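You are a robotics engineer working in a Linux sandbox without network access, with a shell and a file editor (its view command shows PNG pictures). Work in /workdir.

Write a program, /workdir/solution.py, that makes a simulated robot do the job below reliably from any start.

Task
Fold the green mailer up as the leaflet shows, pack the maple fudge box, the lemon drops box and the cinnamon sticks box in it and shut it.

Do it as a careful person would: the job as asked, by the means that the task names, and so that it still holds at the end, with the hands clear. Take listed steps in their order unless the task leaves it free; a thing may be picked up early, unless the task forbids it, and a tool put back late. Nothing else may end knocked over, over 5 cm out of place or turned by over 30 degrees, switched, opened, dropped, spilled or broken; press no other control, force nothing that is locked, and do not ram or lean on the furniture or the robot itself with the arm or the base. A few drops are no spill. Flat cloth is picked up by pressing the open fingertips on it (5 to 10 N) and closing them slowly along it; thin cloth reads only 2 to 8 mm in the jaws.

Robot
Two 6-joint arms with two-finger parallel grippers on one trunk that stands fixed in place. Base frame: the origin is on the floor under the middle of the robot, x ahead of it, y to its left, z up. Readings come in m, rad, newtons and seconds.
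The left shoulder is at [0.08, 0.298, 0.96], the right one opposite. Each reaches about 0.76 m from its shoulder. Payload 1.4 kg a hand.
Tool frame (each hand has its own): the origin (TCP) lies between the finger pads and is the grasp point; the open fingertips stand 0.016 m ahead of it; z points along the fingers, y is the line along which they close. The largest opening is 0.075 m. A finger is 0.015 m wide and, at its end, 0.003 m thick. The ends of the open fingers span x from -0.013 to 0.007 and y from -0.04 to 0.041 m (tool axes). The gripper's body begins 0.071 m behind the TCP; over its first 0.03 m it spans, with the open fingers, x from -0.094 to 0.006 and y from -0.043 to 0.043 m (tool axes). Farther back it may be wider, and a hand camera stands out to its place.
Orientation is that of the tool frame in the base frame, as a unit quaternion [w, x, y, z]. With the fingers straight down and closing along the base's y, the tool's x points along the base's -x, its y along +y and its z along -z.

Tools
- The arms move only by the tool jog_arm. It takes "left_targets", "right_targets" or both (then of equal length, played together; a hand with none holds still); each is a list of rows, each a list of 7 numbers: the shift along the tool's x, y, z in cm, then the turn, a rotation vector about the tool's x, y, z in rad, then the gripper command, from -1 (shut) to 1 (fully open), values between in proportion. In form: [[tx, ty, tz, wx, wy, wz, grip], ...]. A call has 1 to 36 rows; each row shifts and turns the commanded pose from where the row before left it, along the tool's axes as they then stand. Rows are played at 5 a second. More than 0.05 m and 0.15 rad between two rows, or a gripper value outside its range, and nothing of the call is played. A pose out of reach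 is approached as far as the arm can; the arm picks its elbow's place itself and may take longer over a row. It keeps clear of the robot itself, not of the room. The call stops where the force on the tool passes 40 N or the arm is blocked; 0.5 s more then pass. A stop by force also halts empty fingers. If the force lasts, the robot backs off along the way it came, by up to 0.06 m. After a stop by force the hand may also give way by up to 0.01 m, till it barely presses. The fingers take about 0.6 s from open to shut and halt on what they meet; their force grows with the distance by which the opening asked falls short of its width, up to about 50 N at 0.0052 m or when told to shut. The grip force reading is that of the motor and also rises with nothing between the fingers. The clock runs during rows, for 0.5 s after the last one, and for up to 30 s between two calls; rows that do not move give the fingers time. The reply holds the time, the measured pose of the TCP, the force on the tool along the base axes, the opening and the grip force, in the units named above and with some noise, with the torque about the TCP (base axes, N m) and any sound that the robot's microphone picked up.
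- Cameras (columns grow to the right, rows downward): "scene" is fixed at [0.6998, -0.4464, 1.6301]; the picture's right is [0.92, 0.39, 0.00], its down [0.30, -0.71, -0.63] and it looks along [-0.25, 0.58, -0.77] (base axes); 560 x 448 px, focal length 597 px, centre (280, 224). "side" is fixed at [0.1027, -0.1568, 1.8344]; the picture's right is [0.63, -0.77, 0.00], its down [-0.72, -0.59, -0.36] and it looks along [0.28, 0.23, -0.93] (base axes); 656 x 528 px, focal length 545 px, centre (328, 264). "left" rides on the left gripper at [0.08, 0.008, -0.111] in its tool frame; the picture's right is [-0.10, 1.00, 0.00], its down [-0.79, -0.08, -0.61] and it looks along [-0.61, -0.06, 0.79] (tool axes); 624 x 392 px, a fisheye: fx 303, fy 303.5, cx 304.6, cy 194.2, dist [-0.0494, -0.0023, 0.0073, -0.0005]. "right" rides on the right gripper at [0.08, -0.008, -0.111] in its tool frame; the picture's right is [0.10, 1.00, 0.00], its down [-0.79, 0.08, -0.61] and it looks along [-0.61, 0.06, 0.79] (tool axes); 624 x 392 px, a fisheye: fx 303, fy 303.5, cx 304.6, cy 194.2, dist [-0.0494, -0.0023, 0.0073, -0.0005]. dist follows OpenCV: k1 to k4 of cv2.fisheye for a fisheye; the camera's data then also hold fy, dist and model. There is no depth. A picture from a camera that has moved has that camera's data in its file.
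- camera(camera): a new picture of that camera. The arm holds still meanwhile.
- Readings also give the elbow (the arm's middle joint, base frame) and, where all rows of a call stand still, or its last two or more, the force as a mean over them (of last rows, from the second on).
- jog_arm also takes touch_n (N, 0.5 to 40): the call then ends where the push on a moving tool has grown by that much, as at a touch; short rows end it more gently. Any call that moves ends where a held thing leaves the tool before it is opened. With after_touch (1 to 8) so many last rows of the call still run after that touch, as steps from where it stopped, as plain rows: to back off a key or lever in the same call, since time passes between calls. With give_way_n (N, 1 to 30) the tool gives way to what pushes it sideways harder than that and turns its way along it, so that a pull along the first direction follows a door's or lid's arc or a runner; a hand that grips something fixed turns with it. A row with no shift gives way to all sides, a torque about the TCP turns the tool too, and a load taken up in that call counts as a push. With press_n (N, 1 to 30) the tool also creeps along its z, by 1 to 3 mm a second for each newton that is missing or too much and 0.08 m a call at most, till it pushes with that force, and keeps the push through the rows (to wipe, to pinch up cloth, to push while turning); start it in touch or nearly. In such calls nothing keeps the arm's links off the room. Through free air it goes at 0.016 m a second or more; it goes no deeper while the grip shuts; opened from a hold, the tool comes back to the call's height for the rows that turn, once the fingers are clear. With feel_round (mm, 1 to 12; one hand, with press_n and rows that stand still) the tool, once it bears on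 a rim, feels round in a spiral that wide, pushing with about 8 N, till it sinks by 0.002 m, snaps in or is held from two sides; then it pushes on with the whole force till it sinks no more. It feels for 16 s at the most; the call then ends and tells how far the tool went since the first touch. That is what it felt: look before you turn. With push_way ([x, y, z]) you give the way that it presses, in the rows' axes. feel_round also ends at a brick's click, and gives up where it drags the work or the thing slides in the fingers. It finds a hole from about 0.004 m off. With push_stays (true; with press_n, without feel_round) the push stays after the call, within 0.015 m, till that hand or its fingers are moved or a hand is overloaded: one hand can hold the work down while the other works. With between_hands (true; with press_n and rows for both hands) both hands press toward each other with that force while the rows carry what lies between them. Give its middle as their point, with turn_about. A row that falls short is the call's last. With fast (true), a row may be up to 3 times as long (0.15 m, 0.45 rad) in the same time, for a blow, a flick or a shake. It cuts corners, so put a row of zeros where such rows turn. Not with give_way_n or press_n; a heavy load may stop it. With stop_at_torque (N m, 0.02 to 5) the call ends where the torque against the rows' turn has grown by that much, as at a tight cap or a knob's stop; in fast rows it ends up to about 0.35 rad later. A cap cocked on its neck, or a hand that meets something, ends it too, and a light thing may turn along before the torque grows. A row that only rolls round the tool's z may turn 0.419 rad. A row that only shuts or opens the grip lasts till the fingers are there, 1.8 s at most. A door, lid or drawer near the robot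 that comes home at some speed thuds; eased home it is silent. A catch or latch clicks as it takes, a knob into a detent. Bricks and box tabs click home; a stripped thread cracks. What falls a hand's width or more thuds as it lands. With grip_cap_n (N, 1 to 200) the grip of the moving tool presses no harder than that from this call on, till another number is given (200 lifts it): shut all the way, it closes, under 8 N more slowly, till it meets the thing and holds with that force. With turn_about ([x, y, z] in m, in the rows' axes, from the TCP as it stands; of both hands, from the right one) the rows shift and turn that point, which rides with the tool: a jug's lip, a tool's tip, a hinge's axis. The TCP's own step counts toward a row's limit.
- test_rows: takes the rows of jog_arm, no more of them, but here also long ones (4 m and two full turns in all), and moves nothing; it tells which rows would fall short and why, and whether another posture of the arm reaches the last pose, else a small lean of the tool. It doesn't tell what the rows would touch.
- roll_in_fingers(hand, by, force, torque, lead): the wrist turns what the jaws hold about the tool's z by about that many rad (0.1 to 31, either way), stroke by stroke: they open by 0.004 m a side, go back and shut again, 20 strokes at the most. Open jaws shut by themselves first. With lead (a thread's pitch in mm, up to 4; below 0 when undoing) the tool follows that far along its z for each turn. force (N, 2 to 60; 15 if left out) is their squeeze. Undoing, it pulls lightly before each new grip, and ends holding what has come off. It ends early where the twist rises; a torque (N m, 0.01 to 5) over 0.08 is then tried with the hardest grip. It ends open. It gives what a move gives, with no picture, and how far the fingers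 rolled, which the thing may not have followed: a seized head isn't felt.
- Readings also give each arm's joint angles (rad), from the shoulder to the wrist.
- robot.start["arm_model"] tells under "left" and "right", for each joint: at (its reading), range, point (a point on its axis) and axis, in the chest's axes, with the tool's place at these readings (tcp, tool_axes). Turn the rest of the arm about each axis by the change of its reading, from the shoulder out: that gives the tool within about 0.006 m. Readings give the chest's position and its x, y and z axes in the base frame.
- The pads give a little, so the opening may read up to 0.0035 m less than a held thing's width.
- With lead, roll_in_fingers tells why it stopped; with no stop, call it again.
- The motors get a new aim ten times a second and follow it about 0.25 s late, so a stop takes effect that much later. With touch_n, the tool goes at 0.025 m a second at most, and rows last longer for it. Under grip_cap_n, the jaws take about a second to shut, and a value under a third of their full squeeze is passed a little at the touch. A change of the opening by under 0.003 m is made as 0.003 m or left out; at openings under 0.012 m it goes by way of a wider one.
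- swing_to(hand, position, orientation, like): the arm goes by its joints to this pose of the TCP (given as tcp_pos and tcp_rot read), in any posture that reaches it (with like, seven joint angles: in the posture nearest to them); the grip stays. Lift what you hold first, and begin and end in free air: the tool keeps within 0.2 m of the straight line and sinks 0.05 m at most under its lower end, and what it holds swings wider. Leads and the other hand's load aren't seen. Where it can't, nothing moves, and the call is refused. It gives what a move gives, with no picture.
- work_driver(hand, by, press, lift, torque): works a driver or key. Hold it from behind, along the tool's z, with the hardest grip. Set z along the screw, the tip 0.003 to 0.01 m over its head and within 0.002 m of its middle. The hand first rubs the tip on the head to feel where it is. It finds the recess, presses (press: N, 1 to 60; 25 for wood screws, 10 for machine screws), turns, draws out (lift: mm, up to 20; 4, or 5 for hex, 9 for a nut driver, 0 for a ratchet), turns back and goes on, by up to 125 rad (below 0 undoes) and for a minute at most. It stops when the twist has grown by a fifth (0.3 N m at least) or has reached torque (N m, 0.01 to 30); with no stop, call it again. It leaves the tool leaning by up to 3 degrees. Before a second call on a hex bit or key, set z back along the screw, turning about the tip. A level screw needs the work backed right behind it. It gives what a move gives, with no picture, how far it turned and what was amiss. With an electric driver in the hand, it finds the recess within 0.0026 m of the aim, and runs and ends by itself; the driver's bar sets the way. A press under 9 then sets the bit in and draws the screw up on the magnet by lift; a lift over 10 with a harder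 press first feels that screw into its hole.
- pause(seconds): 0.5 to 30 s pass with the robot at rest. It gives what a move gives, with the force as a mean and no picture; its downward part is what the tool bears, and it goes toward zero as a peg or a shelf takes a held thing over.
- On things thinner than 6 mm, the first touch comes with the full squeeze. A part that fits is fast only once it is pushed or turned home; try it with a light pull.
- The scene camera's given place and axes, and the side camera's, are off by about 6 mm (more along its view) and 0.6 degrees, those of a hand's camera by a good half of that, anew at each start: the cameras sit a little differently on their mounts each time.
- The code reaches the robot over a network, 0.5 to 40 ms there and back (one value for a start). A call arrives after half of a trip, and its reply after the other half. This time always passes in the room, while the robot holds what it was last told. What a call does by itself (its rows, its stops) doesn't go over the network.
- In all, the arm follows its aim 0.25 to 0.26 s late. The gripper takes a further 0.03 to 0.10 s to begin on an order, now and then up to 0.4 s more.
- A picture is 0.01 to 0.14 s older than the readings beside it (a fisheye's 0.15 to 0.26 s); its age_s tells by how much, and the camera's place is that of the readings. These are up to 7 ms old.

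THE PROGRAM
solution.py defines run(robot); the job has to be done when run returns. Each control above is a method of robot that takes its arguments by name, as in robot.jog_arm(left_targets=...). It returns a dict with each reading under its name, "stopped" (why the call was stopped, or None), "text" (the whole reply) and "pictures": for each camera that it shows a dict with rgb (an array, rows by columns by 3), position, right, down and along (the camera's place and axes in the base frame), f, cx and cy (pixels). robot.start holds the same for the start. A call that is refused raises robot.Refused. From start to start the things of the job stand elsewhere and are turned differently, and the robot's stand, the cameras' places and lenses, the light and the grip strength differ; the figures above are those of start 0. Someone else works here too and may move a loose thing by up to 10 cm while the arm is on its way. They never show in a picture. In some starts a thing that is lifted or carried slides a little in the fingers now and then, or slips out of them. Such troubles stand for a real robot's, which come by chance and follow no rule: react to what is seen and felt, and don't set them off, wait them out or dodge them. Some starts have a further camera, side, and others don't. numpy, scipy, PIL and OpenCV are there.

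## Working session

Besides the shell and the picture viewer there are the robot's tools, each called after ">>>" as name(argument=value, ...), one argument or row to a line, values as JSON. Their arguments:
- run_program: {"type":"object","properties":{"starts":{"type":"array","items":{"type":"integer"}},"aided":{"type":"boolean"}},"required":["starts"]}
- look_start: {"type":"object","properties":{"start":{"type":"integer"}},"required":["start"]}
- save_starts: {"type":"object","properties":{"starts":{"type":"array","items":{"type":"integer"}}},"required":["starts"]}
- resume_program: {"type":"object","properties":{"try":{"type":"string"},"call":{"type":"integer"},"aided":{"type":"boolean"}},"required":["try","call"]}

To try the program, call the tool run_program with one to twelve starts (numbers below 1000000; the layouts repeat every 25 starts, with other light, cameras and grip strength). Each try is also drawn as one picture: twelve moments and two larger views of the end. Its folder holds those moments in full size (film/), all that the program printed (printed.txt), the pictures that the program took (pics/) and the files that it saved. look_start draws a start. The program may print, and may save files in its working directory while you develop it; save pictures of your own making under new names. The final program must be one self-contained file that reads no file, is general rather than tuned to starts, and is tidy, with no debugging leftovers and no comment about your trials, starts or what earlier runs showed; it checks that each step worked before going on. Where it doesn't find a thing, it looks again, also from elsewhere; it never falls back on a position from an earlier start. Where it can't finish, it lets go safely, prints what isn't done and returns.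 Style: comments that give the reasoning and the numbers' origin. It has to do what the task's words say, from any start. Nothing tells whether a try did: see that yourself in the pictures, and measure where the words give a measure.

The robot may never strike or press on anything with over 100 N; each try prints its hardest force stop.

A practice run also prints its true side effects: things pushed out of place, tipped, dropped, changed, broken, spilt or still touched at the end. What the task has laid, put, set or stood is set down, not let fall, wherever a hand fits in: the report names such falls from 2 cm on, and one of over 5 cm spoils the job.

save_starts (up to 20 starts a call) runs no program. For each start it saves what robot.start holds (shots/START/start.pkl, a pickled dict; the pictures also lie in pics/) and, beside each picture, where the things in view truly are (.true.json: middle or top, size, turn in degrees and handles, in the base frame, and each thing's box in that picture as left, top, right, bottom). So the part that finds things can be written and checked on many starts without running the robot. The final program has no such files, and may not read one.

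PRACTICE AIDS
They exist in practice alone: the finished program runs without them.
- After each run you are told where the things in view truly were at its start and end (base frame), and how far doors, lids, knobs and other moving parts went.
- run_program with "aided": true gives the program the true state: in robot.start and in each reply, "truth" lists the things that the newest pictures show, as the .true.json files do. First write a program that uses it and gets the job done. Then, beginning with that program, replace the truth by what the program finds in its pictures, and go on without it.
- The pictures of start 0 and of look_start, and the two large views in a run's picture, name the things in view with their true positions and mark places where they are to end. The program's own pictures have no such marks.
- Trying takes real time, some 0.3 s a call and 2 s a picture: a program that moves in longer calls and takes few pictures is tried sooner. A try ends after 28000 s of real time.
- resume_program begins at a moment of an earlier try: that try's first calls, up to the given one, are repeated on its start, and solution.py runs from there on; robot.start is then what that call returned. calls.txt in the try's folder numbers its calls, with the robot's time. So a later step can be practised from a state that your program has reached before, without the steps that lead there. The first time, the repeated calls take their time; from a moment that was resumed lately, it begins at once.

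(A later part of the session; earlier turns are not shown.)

>>> run_program(
  starts=[8,23,4,0,17],
  aided=true,
)

```text
start 8: the program ran to its end; ended at 932 s after 721 calls; force stops 2, the hardest at 45 N; side effects: none; picture: runs/060_start8/film.png
truly, at the start (base frame, m): green mailer middle [0.401, 0.186, 0.751], turned -44.0 degrees; maple fudge box middle [0.581, -0.098, 0.774], turned -45.0 degrees; green mailer inside top [0.404, 0.189, 0.753], turned -44.0 degrees; lemon drops box middle [0.643, -0.035, 0.774], turned -45.0 degrees; cinnamon sticks box middle [0.706, 0.027, 0.774], turned -45.0 degrees; green mailer left outer wall middle [0.308, 0.275, 0.751], turned to -0.0 degrees (shut 90.0, open 0.0); green mailer left front ear middle [0.255, 0.2, 0.751], turned to -0.0 degrees (shut 90.0, open 0.0); green mailer left wall top middle [0.279, 0.302, 0.751], turned to 0.0 degrees (shut 90.0, open 0.0); green mailer left inner wall middle [0.252, 0.328, 0.751], turned to 0.0 degrees (shut 90.0, open 0.0); green mailer left back ear middle [0.38, 0.331, 0.751], turned to 0.0 degrees (shut 90.0, open 0.0); green mailer front wall middle [0.338, 0.12, 0.751], turned to 0.0 degrees (shut 90.0, open 0.0); green mailer back wall middle [0.465, 0.253, 0.751], turned to -0.0 degrees (shut 90.0, open 0.0); green mailer right front ear middle [0.422, 0.041, 0.751], turned to -0.0 degrees (shut 90.0, open 0.0); green mailer left lid wing middle [0.448, 0.393, 0.751], turned to 0.0 degrees (shut 90.0, open 0.0); green mailer right outer wall middle [0.495, 0.097, 0.751], turned to -0.0 degrees (shut 90.0, open 0.0); green mailer lid middle [0.527, 0.318, 0.751], turned to -0.0 degrees (shut 90.0, open 0.0)
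truly, at the end (base frame, m): green mailer middle [0.402, 0.177, 0.751], turned -82.0 degrees; maple fudge box middle [0.584, -0.102, 0.774], turned -44.0 degrees; green mailer inside top [0.406, 0.177, 0.753], turned -82.0 degrees; lemon drops box middle [0.643, -0.035, 0.774], turned -45.0 degrees; cinnamon sticks box middle [0.706, 0.027, 0.774], turned -45.0 degrees; green mailer left wall top middle [0.39, 0.266, 0.823], turned to 81.1 degrees (shut 90.0, open 0.0); green mailer right wall top middle [0.414, 0.087, 0.823], turned to 80.6 degrees (shut 90.0, open 0.0); green mailer left front ear middle [0.358, 0.262, 0.786], turned to 89.5 degrees (shut 90.0, open 0.0); green mailer left inner wall middle [0.391, 0.262, 0.789], turned to 98.2 degrees (shut 90.0, open 0.0); green mailer left outer wall middle [0.39, 0.269, 0.787], turned to 89.7 degrees (shut 90.0, open 0.0); green mailer right front ear middle [0.382, 0.083, 0.786], turned to 89.5 degrees (shut 90.0, open 0.0); green mailer right inner wall middle [0.413, 0.091, 0.789], turned to 98.8 degrees (shut 90.0, open 0.0); green mailer right outer wall middle [0.414, 0.084, 0.787], turned to 89.7 degrees (shut 90.0, open 0.0); green mailer right back ear middle [0.445, 0.092, 0.786], turned to 89.5 degrees (shut 90.0, open 0.0); green mailer left lid wing middle [0.477, 0.296, 0.867], turned to 0.9 degrees (shut 90.0, open 0.0); green mailer right lid wing middle [0.506, 0.081, 0.866], turned to -1.5 degrees (shut 90.0, open 0.0)
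truly, parts that move: green mailer left outer wall turns from 90 (shut) to 0 (open) degrees: -0 at the start, -6.5 to 90.3 on the way, 89.7 at the end; green mailer left front ear turns from 90 (shut) to 0 (open) degrees: -0 at the start, -68.2 to 145 on the way, 89.5 at the end; green mailer left wall top turns from 90 (shut) to 0 (open) degrees: 0 at the start, -5.8 to 98.1 on the way, 81.1 at the end; green mailer left inner wall turns from 90 (shut) to 0 (open) degrees: 0 at the start, 0 to 107.8 on the way, 98.2 at the end; green mailer left back ear turns from 90 (shut) to 0 (open) degrees: 0 at the start, -72.9 to 144.2 on the way, 89.5 at the end; green mailer front wall turns from 90 (shut) to 0 (open) degrees: 0 at the start, 0 to 160.2 on the way, 89 at the end; green mailer back wall turns from 90 (shut) to 0 (open) degrees: -0 at the start, -0.2 to 106.3 on the way, 89 at the end; green mailer right front ear turns from 90 (shut) to 0 (open) degrees: -0 at the start, -68.2 to 161.5 on the way, 89.5 at the end
While folding the front: the edge has slipped out of the pinch.
While folding the back: the edge has slipped out of the pinch.
FAILED the maple fudge box is not in the mailer
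calls 721 wall 981 cpu 81

start 23: the program ran to its end; ended at 906 s after 653 calls; force stops 0; side effects: gift mailer right inner is still touched; picture: runs/060_start23/film.png
truly, at the start (base frame, m): green mailer middle [0.388, 0.165, 0.751], turned -69.0 degrees; maple fudge box middle [0.546, -0.133, 0.774], turned -45.0 degrees; green mailer inside top [0.392, 0.166, 0.753], turned -69.0 degrees; lemon drops box middle [0.608, -0.071, 0.774], turned -45.0 degrees; cinnamon sticks box middle [0.67, -0.009, 0.774], turned -45.0 degrees; green mailer front wall middle [0.303, 0.132, 0.751], turned to 0.0 degrees (shut 90.0, open 0.0); green mailer left front ear middle [0.263, 0.24, 0.751], turned to -0.0 degrees (shut 90.0, open 0.0); green mailer right front ear middle [0.345, 0.025, 0.751], turned to -0.0 degrees (shut 90.0, open 0.0); green mailer left outer wall middle [0.342, 0.285, 0.751], turned to -0.0 degrees (shut 90.0, open 0.0); green mailer right outer wall middle [0.435, 0.044, 0.751], turned to -0.0 degrees (shut 90.0, open 0.0); green mailer back wall middle [0.474, 0.198, 0.751], turned to -0.0 degrees (shut 90.0, open 0.0); green mailer left wall top middle [0.328, 0.322, 0.751], turned to 0.0 degrees (shut 90.0, open 0.0); green mailer right wall top middle [0.448, 0.008, 0.751], turned to 0.0 degrees (shut 90.0, open 0.0); green mailer left back ear middle [0.432, 0.305, 0.751], turned to 0.0 degrees (shut 90.0, open 0.0); green mailer right back ear middle [0.514, 0.09, 0.751], turned to 0.0 degrees (shut 90.0, open 0.0); green mailer left inner wall middle [0.315, 0.357, 0.751], turned to 0.0 degrees (shut 90.0, open 0.0)
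truly, at the end (base frame, m): green mailer middle [0.367, 0.196, 0.757], turned -95.0 degrees; maple fudge box middle [0.546, -0.133, 0.774], turned -45.0 degrees; green mailer inside top [0.371, 0.195, 0.758], turned -95.0 degrees; lemon drops box middle [0.608, -0.071, 0.774], turned -45.0 degrees; cinnamon sticks box middle [0.67, -0.009, 0.774], turned -45.0 degrees; green mailer right inner wall middle [0.349, -0.009, 0.751], turned to 10.7 degrees (shut 90.0, open 0.0); green mailer right wall top middle [0.352, 0.029, 0.752], turned to -2.7 degrees (shut 90.0, open 0.0); green mailer right outer wall middle [0.356, 0.068, 0.757], turned to -11.2 degrees (shut 90.0, open 0.0); green mailer right back ear middle [0.43, 0.081, 0.797], turned to -35.1 degrees (shut 90.0, open 0.0); green mailer right front ear middle [0.286, 0.095, 0.798], turned to -39.1 degrees (shut 90.0, open 0.0); green mailer left inner wall middle [0.38, 0.336, 0.819], turned to 15.5 degrees (shut 90.0, open 0.0); green mailer left lid wing middle [0.467, 0.302, 0.867], turned to 1.2 degrees (shut 90.0, open 0.0); green mailer lid middle [0.458, 0.194, 0.873], turned to -31.2 degrees (shut 90.0, open 0.0); green mailer left front ear middle [0.345, 0.291, 0.786], turned to 86.9 degrees (shut 90.0, open 0.0); green mailer left back ear middle [0.408, 0.286, 0.787], turned to 84.6 degrees (shut 90.0, open 0.0); green mailer front wall middle [0.311, 0.203, 0.792], turned to 90.2 degrees (shut 90.0, open 0.0)
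truly, parts that move: green mailer front wall turns from 90 (shut) to 0 (open) degrees: 0 at the start, 0 to 160.8 on the way, 90.2 at the end; green mailer left front ear turns from 90 (shut) to 0 (open) degrees: -0 at the start, -72.1 to 147.8 on the way, 86.9 at the end; green mailer right front ear turns from 90 (shut) to 0 (open) degrees: -0 at the start, -72.1 to -0 on the way, -39.1 at the end; green mailer left outer wall turns from 90 (shut) to 0 (open) degrees: -0 at the start, -3.7 to 90.3 on the way, 28.1 at the end; green mailer right outer wall turns from 90 (shut) to 0 (open) degrees: -0 at the start, -74.2 to 6.4 on the way, -11.2 at the end; green mailer back wall turns from 90 (shut) to 0 (open) degrees: -0 at the start, -1.2 to 107.3 on the way, 87.7 at the end; green mailer left wall top turns from 90 (shut) to 0 (open) degrees: 0 at the start, -5.8 to 138.4 on the way, 76 at the end; green mailer right wall top turns from 90 (shut) to 0 (open) degrees: 0 at the start, -5.7 to 10.9 on the way, -2.7 at the end
While folding the back: the edge has slipped out of the pinch.
While folding the back: the edge has slipped out of the pinch.
While folding the back: the edge has slipped out of the pinch.
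While folding the back: the edge has slipped out of the pinch.
While folding the back: the edge has slipped out of the pinch.
While folding the outer L: the hand was held up.
FAILED the mailer is not to be recognised
calls 653 wall 887 cpu 50

start 4: the program ran to its end; ended at 768 s after 412 calls; force stops 0; side effects: gift mailer right front ear is still touched; picture: runs/060_start4/film.png
truly, at the start (base frame, m): green mailer middle [0.417, -0.141, 0.751], turned -80.0 degrees; maple fudge box middle [0.342, -0.53, 0.774], turned -90.0 degrees; green mailer inside top [0.421, -0.141, 0.753], turned -80.0 degrees; lemon drops box middle [0.43, -0.53, 0.774], turned -90.0 degrees; cinnamon sticks box middle [0.518, -0.53, 0.774], turned -90.0 degrees; green mailer left front ear middle [0.308, -0.043, 0.751], turned to -0.0 degrees (shut 90.0, open 0.0); green mailer right front ear middle [0.347, -0.27, 0.751], turned to -0.0 degrees (shut 90.0, open 0.0); green mailer left wall top middle [0.388, 0.024, 0.751], turned to 0.0 degrees (shut 90.0, open 0.0); green mailer left outer wall middle [0.395, -0.014, 0.751], turned to -0.0 degrees (shut 90.0, open 0.0); green mailer left inner wall middle [0.382, 0.062, 0.751], turned to 0.0 degrees (shut 90.0, open 0.0); green mailer front wall middle [0.327, -0.157, 0.751], turned to 0.0 degrees (shut 90.0, open 0.0); green mailer right outer wall middle [0.439, -0.268, 0.751], turned to -0.0 degrees (shut 90.0, open 0.0); green mailer right wall top middle [0.446, -0.307, 0.751], turned to 0.0 degrees (shut 90.0, open 0.0); green mailer right inner wall middle [0.452, -0.344, 0.751], turned to 0.0 degrees (shut 90.0, open 0.0); green mailer left back ear middle [0.487, -0.012, 0.751], turned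 to 0.0 degrees (shut 90.0, open 0.0); green mailer back wall middle [0.508, -0.126, 0.751], turned to -0.0 degrees (shut 90.0, open 0.0)
truly, at the end (base frame, m): green mailer middle [0.256, 0.106, 0.751], turned -100.0 degrees; maple fudge box middle [0.342, -0.53, 0.774], turned -90.0 degrees; green mailer inside top [0.26, 0.105, 0.753], turned -100.0 degrees; lemon drops box middle [0.43, -0.53, 0.774], turned -90.0 degrees; cinnamon sticks box middle [0.518, -0.53, 0.774], turned -90.0 degrees; green mailer left lid wing middle [0.377, 0.194, 0.862], turned to 0.1 degrees (shut 90.0, open 0.0); green mailer lid middle [0.358, 0.088, 0.863], turned to 34.4 degrees (shut 90.0, open 0.0); green mailer tuck flap middle [0.363, 0.087, 0.949], turned to -0.1 degrees (shut 90.0, open 0.0); green mailer left back ear middle [0.353, 0.205, 0.779], turned to 0.1 degrees (shut 90.0, open 0.0); green mailer right lid wing middle [0.337, -0.019, 0.862], turned to 1.3 degrees (shut 90.0, open 0.0); green mailer front wall middle [0.19, 0.118, 0.785], turned to 71.7 degrees (shut 90.0, open 0.0); green mailer back wall middle [0.333, 0.092, 0.78], turned to 52.2 degrees (shut 90.0, open 0.0); green mailer left inner wall middle [0.293, 0.307, 0.762], turned to 18.2 degrees (shut 90.0, open 0.0); green mailer left wall top middle [0.287, 0.271, 0.752], turned to -0.4 degrees (shut 90.0, open 0.0); green mailer right front ear middle [0.172, 0.005, 0.785], turned to 5.9 degrees (shut 90.0, open 0.0); green mailer right back ear middle [0.31, -0.021, 0.78], turned to 4.9 degrees (shut 90.0, open 0.0)
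truly, parts that move: green mailer left front ear turns from 90 (shut) to 0 (open) degrees: -0 at the start, -0.2 to -0 on the way, -0.2 at the end; green mailer right front ear turns from 90 (shut) to 0 (open) degrees: -0 at the start, -0.2 to 16.4 on the way, 5.9 at the end; green mailer left wall top turns from 90 (shut) to 0 (open) degrees: 0 at the start, -2.6 to 4.8 on the way, -0.4 at the end; green mailer left outer wall turns from 90 (shut) to 0 (open) degrees: -0 at the start, -5.6 to 2.4 on the way, 0.3 at the end; green mailer left inner wall turns from 90 (shut) to 0 (open) degrees: 0 at the start, 0 to 46.2 on the way, 18.2 at the end; green mailer front wall turns from 90 (shut) to 0 (open) degrees: 0 at the start, 0 to 122 on the way, 71.7 at the end; green mailer right outer wall turns from 90 (shut) to 0 (open) degrees: -0 at the start, -7.1 to 3.2 on the way, 0.1 at the end; green mailer right wall top turns from 90 (shut) to 0 (open) degrees: 0 at the start, -3.2 to 7.5 on the way, -1.5 at the end
While folding the back: no place at which the back can be folded.
While folding the back: no place at which the back can be folded.
While folding the back: no place at which the back can be folded.
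While folding the back: no place at which the back can be folded.
While folding the back: no place at which the back can be folded.
While folding the back: no place at which the back can be folded.
FAILED the back does not stay folded
calls 412 wall 1739 cpu 456

start 0: the program ran to its end; ended at 865 s after 641 calls; force stops 0; side effects: none; picture: runs/060_start0/film.png
truly, at the start (base frame, m): green mailer middle [0.325, 0.269, 0.751], turned -36.0 degrees; maple fudge box middle [0.546, -0.062, 0.774], turned -45.0 degrees; green mailer inside top [0.327, 0.272, 0.753], turned -36.0 degrees; lemon drops box middle [0.608, 0.0, 0.774], turned -45.0 degrees; cinnamon sticks box middle [0.67, 0.062, 0.774], turned -45.0 degrees; green mailer front wall middle [0.271, 0.195, 0.751], turned to 0.0 degrees (shut 90.0, open 0.0); green mailer left outer wall middle [0.221, 0.345, 0.751], turned to -0.0 degrees (shut 90.0, open 0.0); green mailer left front ear middle [0.179, 0.264, 0.751], turned to -0.0 degrees (shut 90.0, open 0.0); green mailer back wall middle [0.379, 0.343, 0.751], turned to -0.0 degrees (shut 90.0, open 0.0); green mailer left wall top middle [0.19, 0.368, 0.751], turned to 0.0 degrees (shut 90.0, open 0.0); green mailer left back ear middle [0.286, 0.41, 0.751], turned to 0.0 degrees (shut 90.0, open 0.0); green mailer right outer wall middle [0.429, 0.193, 0.751], turned to -0.0 degrees (shut 90.0, open 0.0); green mailer right front ear middle [0.364, 0.128, 0.751], turned to -0.0 degrees (shut 90.0, open 0.0); green mailer left inner wall middle [0.159, 0.391, 0.751], turned to 0.0 degrees (shut 90.0, open 0.0); green mailer right back ear middle [0.471, 0.274, 0.751], turned to 0.0 degrees (shut 90.0, open 0.0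); green mailer right wall top middle [0.461, 0.17, 0.751], turned to 0.0 degrees (shut 90.0, open 0.0)
truly, at the end (base frame, m): green mailer middle [0.327, 0.208, 0.751], turned -71.0 degrees; maple fudge box middle [0.546, -0.062, 0.774], turned -45.0 degrees; green mailer inside top [0.331, 0.209, 0.753], turned -71.0 degrees; lemon drops box middle [0.608, 0.0, 0.774], turned -45.0 degrees; cinnamon sticks box middle [0.67, 0.062, 0.774], turned -45.0 degrees; green mailer right wall top middle [0.356, 0.122, 0.823], turned to 79.8 degrees (shut 90.0, open 0.0); green mailer left wall top middle [0.298, 0.293, 0.823], turned to 79.1 degrees (shut 90.0, open 0.0); green mailer right inner wall middle [0.355, 0.126, 0.789], turned to 99.5 degrees (shut 90.0, open 0.0); green mailer right front ear middle [0.326, 0.112, 0.786], turned to 89.5 degrees (shut 90.0, open 0.0); green mailer right outer wall middle [0.357, 0.119, 0.787], turned to 89.7 degrees (shut 90.0, open 0.0); green mailer left front ear middle [0.269, 0.283, 0.786], turned to 89.5 degrees (shut 90.0, open 0.0); green mailer left inner wall middle [0.299, 0.289, 0.789], turned to 100.2 degrees (shut 90.0, open 0.0); green mailer left outer wall middle [0.297, 0.296, 0.787], turned to 89.7 degrees (shut 90.0, open 0.0); green mailer right back ear middle [0.386, 0.132, 0.786], turned to 89.6 degrees (shut 90.0, open 0.0); green mailer right lid wing middle [0.445, 0.133, 0.868], turned to -2.5 degrees (shut 90.0, open 0.0); green mailer left lid wing middle [0.375, 0.338, 0.869], turned to 1.1 degrees (shut 90.0, open 0.0)
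truly, parts that move: green mailer front wall turns from 90 (shut) to 0 (open) degrees: 0 at the start, 0 to 160.8 on the way, 90 at the end; green mailer left outer wall turns from 90 (shut) to 0 (open) degrees: -0 at the start, -1.9 to 90.3 on the way, 89.7 at the end; green mailer left front ear turns from 90 (shut) to 0 (open) degrees: -0 at the start, -71.9 to 146.2 on the way, 89.5 at the end; green mailer back wall turns from 90 (shut) to 0 (open) degrees: -0 at the start, -0.4 to 95.2 on the way, 88.4 at the end; green mailer left wall top turns from 90 (shut) to 0 (open) degrees: 0 at the start, -5.7 to 81.9 on the way, 79.1 at the end; green mailer left back ear turns from 90 (shut) to 0 (open) degrees: 0 at the start, -69.1 to 145.5 on the way, 89.5 at the end; green mailer right outer wall turns from 90 (shut) to 0 (open) degrees: -0 at the start, -2.7 to 90.4 on the way, 89.7 at the end; green mailer right front ear turns from 90 (shut) to 0 (open) degrees: -0 at the start, -71.9 to 153.1 on the way, 89.5 at the end
While folding the back: the edge has slipped out of the pinch.
FAILED the maple fudge box is not in the mailer
calls 641 wall 866 cpu 63

start 17: the program ran to its end; ended at 1129 s after 913 calls; force stops 5, the hardest at 45 N; side effects: gift mailer left side is still touched; gift mailer left inner is still touched; picture: runs/060_start17/film.png
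truly, at the start (base frame, m): green mailer middle [0.339, 0.254, 0.751], turned -68.0 degrees; maple fudge box middle [0.581, -0.098, 0.774], turned -45.0 degrees; green mailer inside top [0.343, 0.256, 0.753], turned -68.0 degrees; lemon drops box middle [0.643, -0.035, 0.774], turned -45.0 degrees; cinnamon sticks box middle [0.706, 0.027, 0.774], turned -45.0 degrees; green mailer front wall middle [0.255, 0.219, 0.751], turned to 0.0 degrees (shut 90.0, open 0.0); green mailer back wall middle [0.425, 0.289, 0.751], turned to -0.0 degrees (shut 90.0, open 0.0); green mailer left outer wall middle [0.29, 0.373, 0.751], turned to -0.0 degrees (shut 90.0, open 0.0); green mailer left front ear middle [0.212, 0.326, 0.751], turned to -0.0 degrees (shut 90.0, open 0.0); green mailer left back ear middle [0.379, 0.395, 0.751], turned to 0.0 degrees (shut 90.0, open 0.0); green mailer right outer wall middle [0.389, 0.135, 0.751], turned to -0.0 degrees (shut 90.0, open 0.0); green mailer left wall top middle [0.275, 0.409, 0.751], turned to 0.0 degrees (shut 90.0, open 0.0); green mailer right front ear middle [0.3, 0.113, 0.751], turned to -0.0 degrees (shut 90.0, open 0.0); green mailer right back ear middle [0.467, 0.182, 0.751], turned to 0.0 degrees (shut 90.0, open 0.0); green mailer lid middle [0.508, 0.324, 0.751], turned to -0.0 degrees (shut 90.0, open 0.0); green mailer left inner wall middle [0.261, 0.445, 0.751], turned to 0.0 degrees (shut 90.0, open 0.0)
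truly, at the end (base frame, m): green mailer middle [0.379, 0.188, 0.751], turned -88.0 degrees; maple fudge box middle [0.581, -0.098, 0.774], turned -45.0 degrees; green mailer inside top [0.383, 0.188, 0.753], turned -88.0 degrees; lemon drops box middle [0.643, -0.035, 0.774], turned -45.0 degrees; cinnamon sticks box middle [0.706, 0.027, 0.774], turned -45.0 degrees; green mailer left front ear middle [0.345, 0.277, 0.785], turned to 89.5 degrees (shut 90.0, open 0.0); green mailer left inner wall middle [0.375, 0.275, 0.788], turned to 98.1 degrees (shut 90.0, open 0.0); green mailer left outer wall middle [0.375, 0.281, 0.787], turned to 89.7 degrees (shut 90.0, open 0.0); green mailer left wall top middle [0.375, 0.278, 0.823], turned to 82.2 degrees (shut 90.0, open 0.0); green mailer right front ear middle [0.352, 0.096, 0.785], turned to 88.5 degrees (shut 90.0, open 0.0); green mailer front wall middle [0.323, 0.186, 0.787], turned to 90.9 degrees (shut 90.0, open 0.0); green mailer right back ear middle [0.413, 0.099, 0.785], turned to 90.2 degrees (shut 90.0, open 0.0); green mailer right inner wall middle [0.385, 0.034, 0.8], turned to 17.4 degrees (shut 90.0, open 0.0); green mailer right lid wing middle [0.469, 0.083, 0.868], turned to -1.7 degrees (shut 90.0, open 0.0); green mailer back wall middle [0.435, 0.19, 0.787], turned to 90.7 degrees (shut 90.0, open 0.0); green mailer right outer wall middle [0.384, 0.059, 0.756], turned to 6.8 degrees (shut 90.0, open 0.0)
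truly, parts that move: green mailer front wall turns from 90 (shut) to 0 (open) degrees: 0 at the start, 0 to 161.1 on the way, 90.9 at the end; green mailer back wall turns from 90 (shut) to 0 (open) degrees: -0 at the start, -0.2 to 91.7 on the way, 90.7 at the end; green mailer left outer wall turns from 90 (shut) to 0 (open) degrees: -0 at the start, -3.8 to 90.4 on the way, 89.7 at the end; green mailer left front ear turns from 90 (shut) to 0 (open) degrees: -0 at the start, -72.2 to 146 on the way, 89.5 at the end; green mailer left back ear turns from 90 (shut) to 0 (open) degrees: 0 at the start, -72.5 to 149.3 on the way, 89.6 at the end; green mailer right outer wall turns from 90 (shut) to 0 (open) degrees: -0 at the start, -5.5 to 90.4 on the way, 6.8 at the end; green mailer left wall top turns from 90 (shut) to 0 (open) degrees: 0 at the start, -5.9 to 97.9 on the way, 82.2 at the end; green mailer right front ear turns from 90 (shut) to 0 (open) degrees: -0 at the start, -72.2 to 151.5 on the way, 88.5 at the end
While folding the back: the edge has slipped out of the pinch.
While folding the outer R: the right arm was stopped on its way.
FAILED the outer R does not stay folded
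calls 913 wall 1231 cpu 49
```

```bash
cd /workdir
for s in 0 8; do echo == $s; sed -n '/CKPT C call/,$p' runs/060_start$s/notes.txt | cut -c1-150 | head -24; done
```

```text
== 0
CKPT C call 641 clock 865.0 wall 837
CKPT C0 call 641 clock 865.0 wall 850
FAILED the maple fudge box is not in the mailer
calls 641 wall 866 cpu 63
== 8
CKPT C call 721 clock 932.0 wall 963
CKPT C0 call 721 clock 932.0 wall 972
FAILED the maple fudge box is not in the mailer
calls 721 wall 981 cpu 81
```

```bash
cd /workdir && for s in 23 0 17 8 4; do echo == $s; sed -n '/CKPT A2 /,/CKPT A3 /p' runs/060_start$s/notes.txt | grep -v "look\|CKPT" | cut -c1-130 | head -22; done
```

```text
== 23
--- back pinch left 9
  177 touch: off [3 4 3] w 75.1 F [-1 0 3] Ft [5 11 2]  moved [-3 0 1]
felt 0.1
  180 shut: off [2 7 -2] w 65.5 F [-2 -4 21] Ft [6 11 2]  moved [-2 2 2]
  181 rolled: off [3 8 -1] w 63.3 F [2 5 11] Ft [5 8 2] back=12 beR=7 moved [-2 2 2]
  lag left 54 [-0.11 0.06 0.31 -0.48 0.19 -0.06]
Stopped: stopped in row 5 (left hand): the held thing left the tool; the comman
  182 rolled: off [3 3 -4] rot [-20 0 1] w 38.9 F [0 -1 0] back=0 beR=-0 moved [-1 3 2]
While folding the back: the edge has slipped out of the pinch.
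   187 see0 526/544 ['back 0'] [-1 -3 -1]  | 
--- back pinch left 9
  197 touch: off [0 2 0] w 75.1 F [-1 -1 4] Ft [2 6 0]  moved [-4 0 1]
felt -0.6
  200 shut: off [0 9 -2] w 63.6 F [-1 -8 20] Ft [2 6 0]  moved [-2 3 2]
  lag left 34 [0 0.05 0.04 -0.02 0 0]
Stopped: stopped in row 8 (left hand): the held thing left the tool; the comman
  201 rolled: off [0 4 -4] w 34.0 F [-1 -1 -1] beR=4 moved [-2 9 3]
While folding the back: the edge has slipped out of the pinch.
   206 see0 559/569 ['back 0'] [0 -3 -1]  | beR=0
--- back pinch left 9
  214 touch: off [1 1 0] w 75.1 F [1 2 4]  moved [-3 0 1]
felt -0.3
== 0
--- back pinch left 9
  158 touch: off [1 1 0] w 74.8 F [-1 1 4]  moved [-2 12 -1]
  lag left 76 [-0.01 0.11 0.05 0.04 -0.06 0.03]
felt 0.1
  161 shut: off [3 4 -3] w 67.5 F [-2 -4 20]  moved [-1 15 0]
  162 rolled: off [3 3 -1] w 67.1 F [0 4 13] back=13 beR=11 moved [-1 15 0]
  163 rolled: off [3 -6 -10] w 39.8 F [-1 -1 11] back=4 beR=0 TILT4 moved [-1 13 0]
While folding the back: the edge has slipped out of the pinch.
   168 see0 508/522 ['back 4'] [-13 0 1]  |  TILT4
--- back pinch left 9
  178 touch: off [-1 -2 0] w 74.8 F [0 1 4] Ft [-1 -4 0]  TILT2 moved [-1 13 -1]
  lag left 76 [-0.01 0.1 0.06 0.03 -0.07 0.01]
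felt -0.2
  181 shut: off [0 -3 -3] w 71.5 F [1 3 22] Ft [-1 -4 0]  moved [-2 14 -1]
  182 rolled: off [0 -1 -1] w 68.4 F [0 5 13] Ft [-1 -3 0] back=20 beR=7 moved [-2 14 -1]
  183 rolled: off [1 -6 -3] w 63.6 F [0 -1 15] Ft [-1 -3 0] back=48 beR=10 moved [-2 10 -1]
   190 see0 521/540 ['back 19'] [-13 -1 1]  | back=19 beR=-0 TILT19
== 17
--- back pinch left 9
  146 touch: off [-1 0 0] w 74.4 F [-1 -3 5] Ft [-1 -3 0]  moved [10 11 -1]
  lag left 79 [0.01 0.11 0.07 0.02 -0.04 -0.01]
felt -0.0
  149 shut: off [-1 3 -4] w 68.5 F [2 0 22] Ft [-1 -3 0]  moved [11 13 0]
  150 rolled: off [-1 2 -2] w 68.2 F [2 4 14] back=13 beR=11 moved [11 12 0]
  151 rolled: off [-3 -5 -9] w 45.0 F [0 -2 13] back=5 beR=0 TILT5 moved [11 11 0]
While folding the back: the edge has slipped out of the pinch.
   156 see0 515/529 ['back 5'] [-10 10 1]  |  TILT5
--- back pinch left 9
  168 touch: off [1 1 0] w 74.7 F [0 1 3] Ft [-1 -3 1]  TILT5 moved [10 10 -1]
  lag left 77 [0 0.11 0.05 0.04 -0.04 0]
felt 0.3
  171 shut: off [2 0 -4] w 67.3 F [1 2 20] Ft [-1 -3 1]  moved [10 10 -1]
  172 rolled: off [2 -1 -2] w 66.7 F [2 4 11] Ft [0 -3 1] back=21 beR=7 moved [10 10 -1]
  173 rolled: off [2 -4 -3] w 63.5 F [0 -1 15] back=54 moved [11 8 -1]
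   180 see0 522/553 ['back 19'] [-10 10 1]  | back=19 beR=1 innerR=20 TILT19
== 8
relocate [0.383 0.202] -91 ['left']
  148 hold: off [2 3 0] w 2.4 F [-3 -3 2]  moved [-1 2 0]
  149 slid: off [2 3 -1] w 2.4 F [3 1 -2]  moved [-21 1 0]
   156 see0 696/712 [] [-1 -2 -1]  | 
--- back pinch left 9
  168 touch: off [3 6 1] w 75.1 F [1 1 2] Ft [-3 -6 1]  moved [-2 1 1]
felt 0.5
  171 shut: off [1 16 -3] w 52.9 F [-1 -2 19] Ft [-3 -7 1]  moved [-2 2 1]
  172 rolled: off [0 6 -4] w 26.5 F [2 2 11] Ft [-2 -4 2]  moved [-1 3 1]
While folding the back: the edge has slipped out of the pinch.
   177 see0 586/594 ['back 0'] [-2 -2 -1]  | 
--- back pinch left 9
  188 touch: off [2 5 4] w 75.1 F [0 1 2] Ft [-2 -4 2]  moved [-2 2 1]
felt -0.1
  191 shut: off [1 12 -3] w 62.1 F [1 -4 18] Ft [-2 -4 2]  moved [-2 6 2]
  192 rolled: off [2 10 -1] w 62.1 F [2 5 11] Ft [-1 -3 3] back=16 moved [-2 6 2]
  193 rolled: off [2 8 -2] w 61.8 F [0 1 10] Ft [-1 -2 4] back=49 beR=-6 moved [-2 4 2]
   200 see0 555/570 ['back 19'] [-2 -2 -1]  | back=19 beR=0 TILT19
== 4
--- back pinch left 9
  196 touch: off [2 1 0] w 75.0 F [-2 1 4]  moved [2 2 0]
  lag left 88 [-0.01 0.13 0.06 0.01 -0.04 0]
felt 0.1
  lag left 76 [0 0.12 0.06 -0.09 0.02 -0.02]
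  lag left 76 [0 0.12 0.06 -0.09 0.01 -0.02]
  199 shut: off [0 5 -4] w 66.1 F [3 4 23]  moved [3 4 1]
  200 rolled: off [1 4 -1] w 65.8 F [3 4 14] back=13 beR=12 moved [3 4 1]
  201 rolled: off [1 3 -2] w 63.3 F [0 1 11] back=44 beR=18 moved [3 4 0]
   208 see0 468/480 ['back 17'] [-3 3 0]  | back=17 beR=5 TILT17
```

```bash
cd /workdir && ls && wc -l src/*.py && cat mk.sh && ls runs | tail -10
```

```text
T.pkl
cam.py
ed.py
feas.py
jt58.pkl
leaf.pkl
lib.py
lint.py
mk.sh
off.py
old
pics
runs
sheet.py
shots
slerp.py
solution.py
src
src_old1
start0
t1.py
t10.py
t11.py
t12.py
t13.py
t14.py
t15.py
t16.py
t17.py
t18.py
t2.py
t3.py
t4.py
t5.py
t6.out
t6.py
t6b.out
t7.py
t8.py
t9.py
tt.py
v
x_aid.py
x_aid2.py
x_run.py
   115 src/a_arm.py
   172 src/b_move.py
    52 src/c_shape.py
   116 src/d_mailer.py
   127 src/dbg.py
   326 src/e_plan.py
   409 src/f_see.py
   115 src/f_things.py
   117 src/g_act.py
   199 src/h_jobs.py
    87 src/i_pack.py
    76 src/j_shut.py
   136 src/k_folds.py
   186 src/l_watch.py
   285 src/m_hands.py
    91 src/n_job.py
  2609 total
# usage: mk.sh exp.py [run ckptname]
cd /workdir; cat src/[a-w]_*.py src/dbg.py $1 > solution.py
if [ -n "$2" ]; then echo "CK='$(base64 -w0 runs/$(printf %03d $2)_*/ck_$3.pkl)'" >> solution.py; fi
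python -c "import ast;ast.parse(open('solution.py').read())"
059_start4
059_start5
059_start6
059_start7
059_start9
060_start0
060_start17
060_start23
060_start4
060_start8
```

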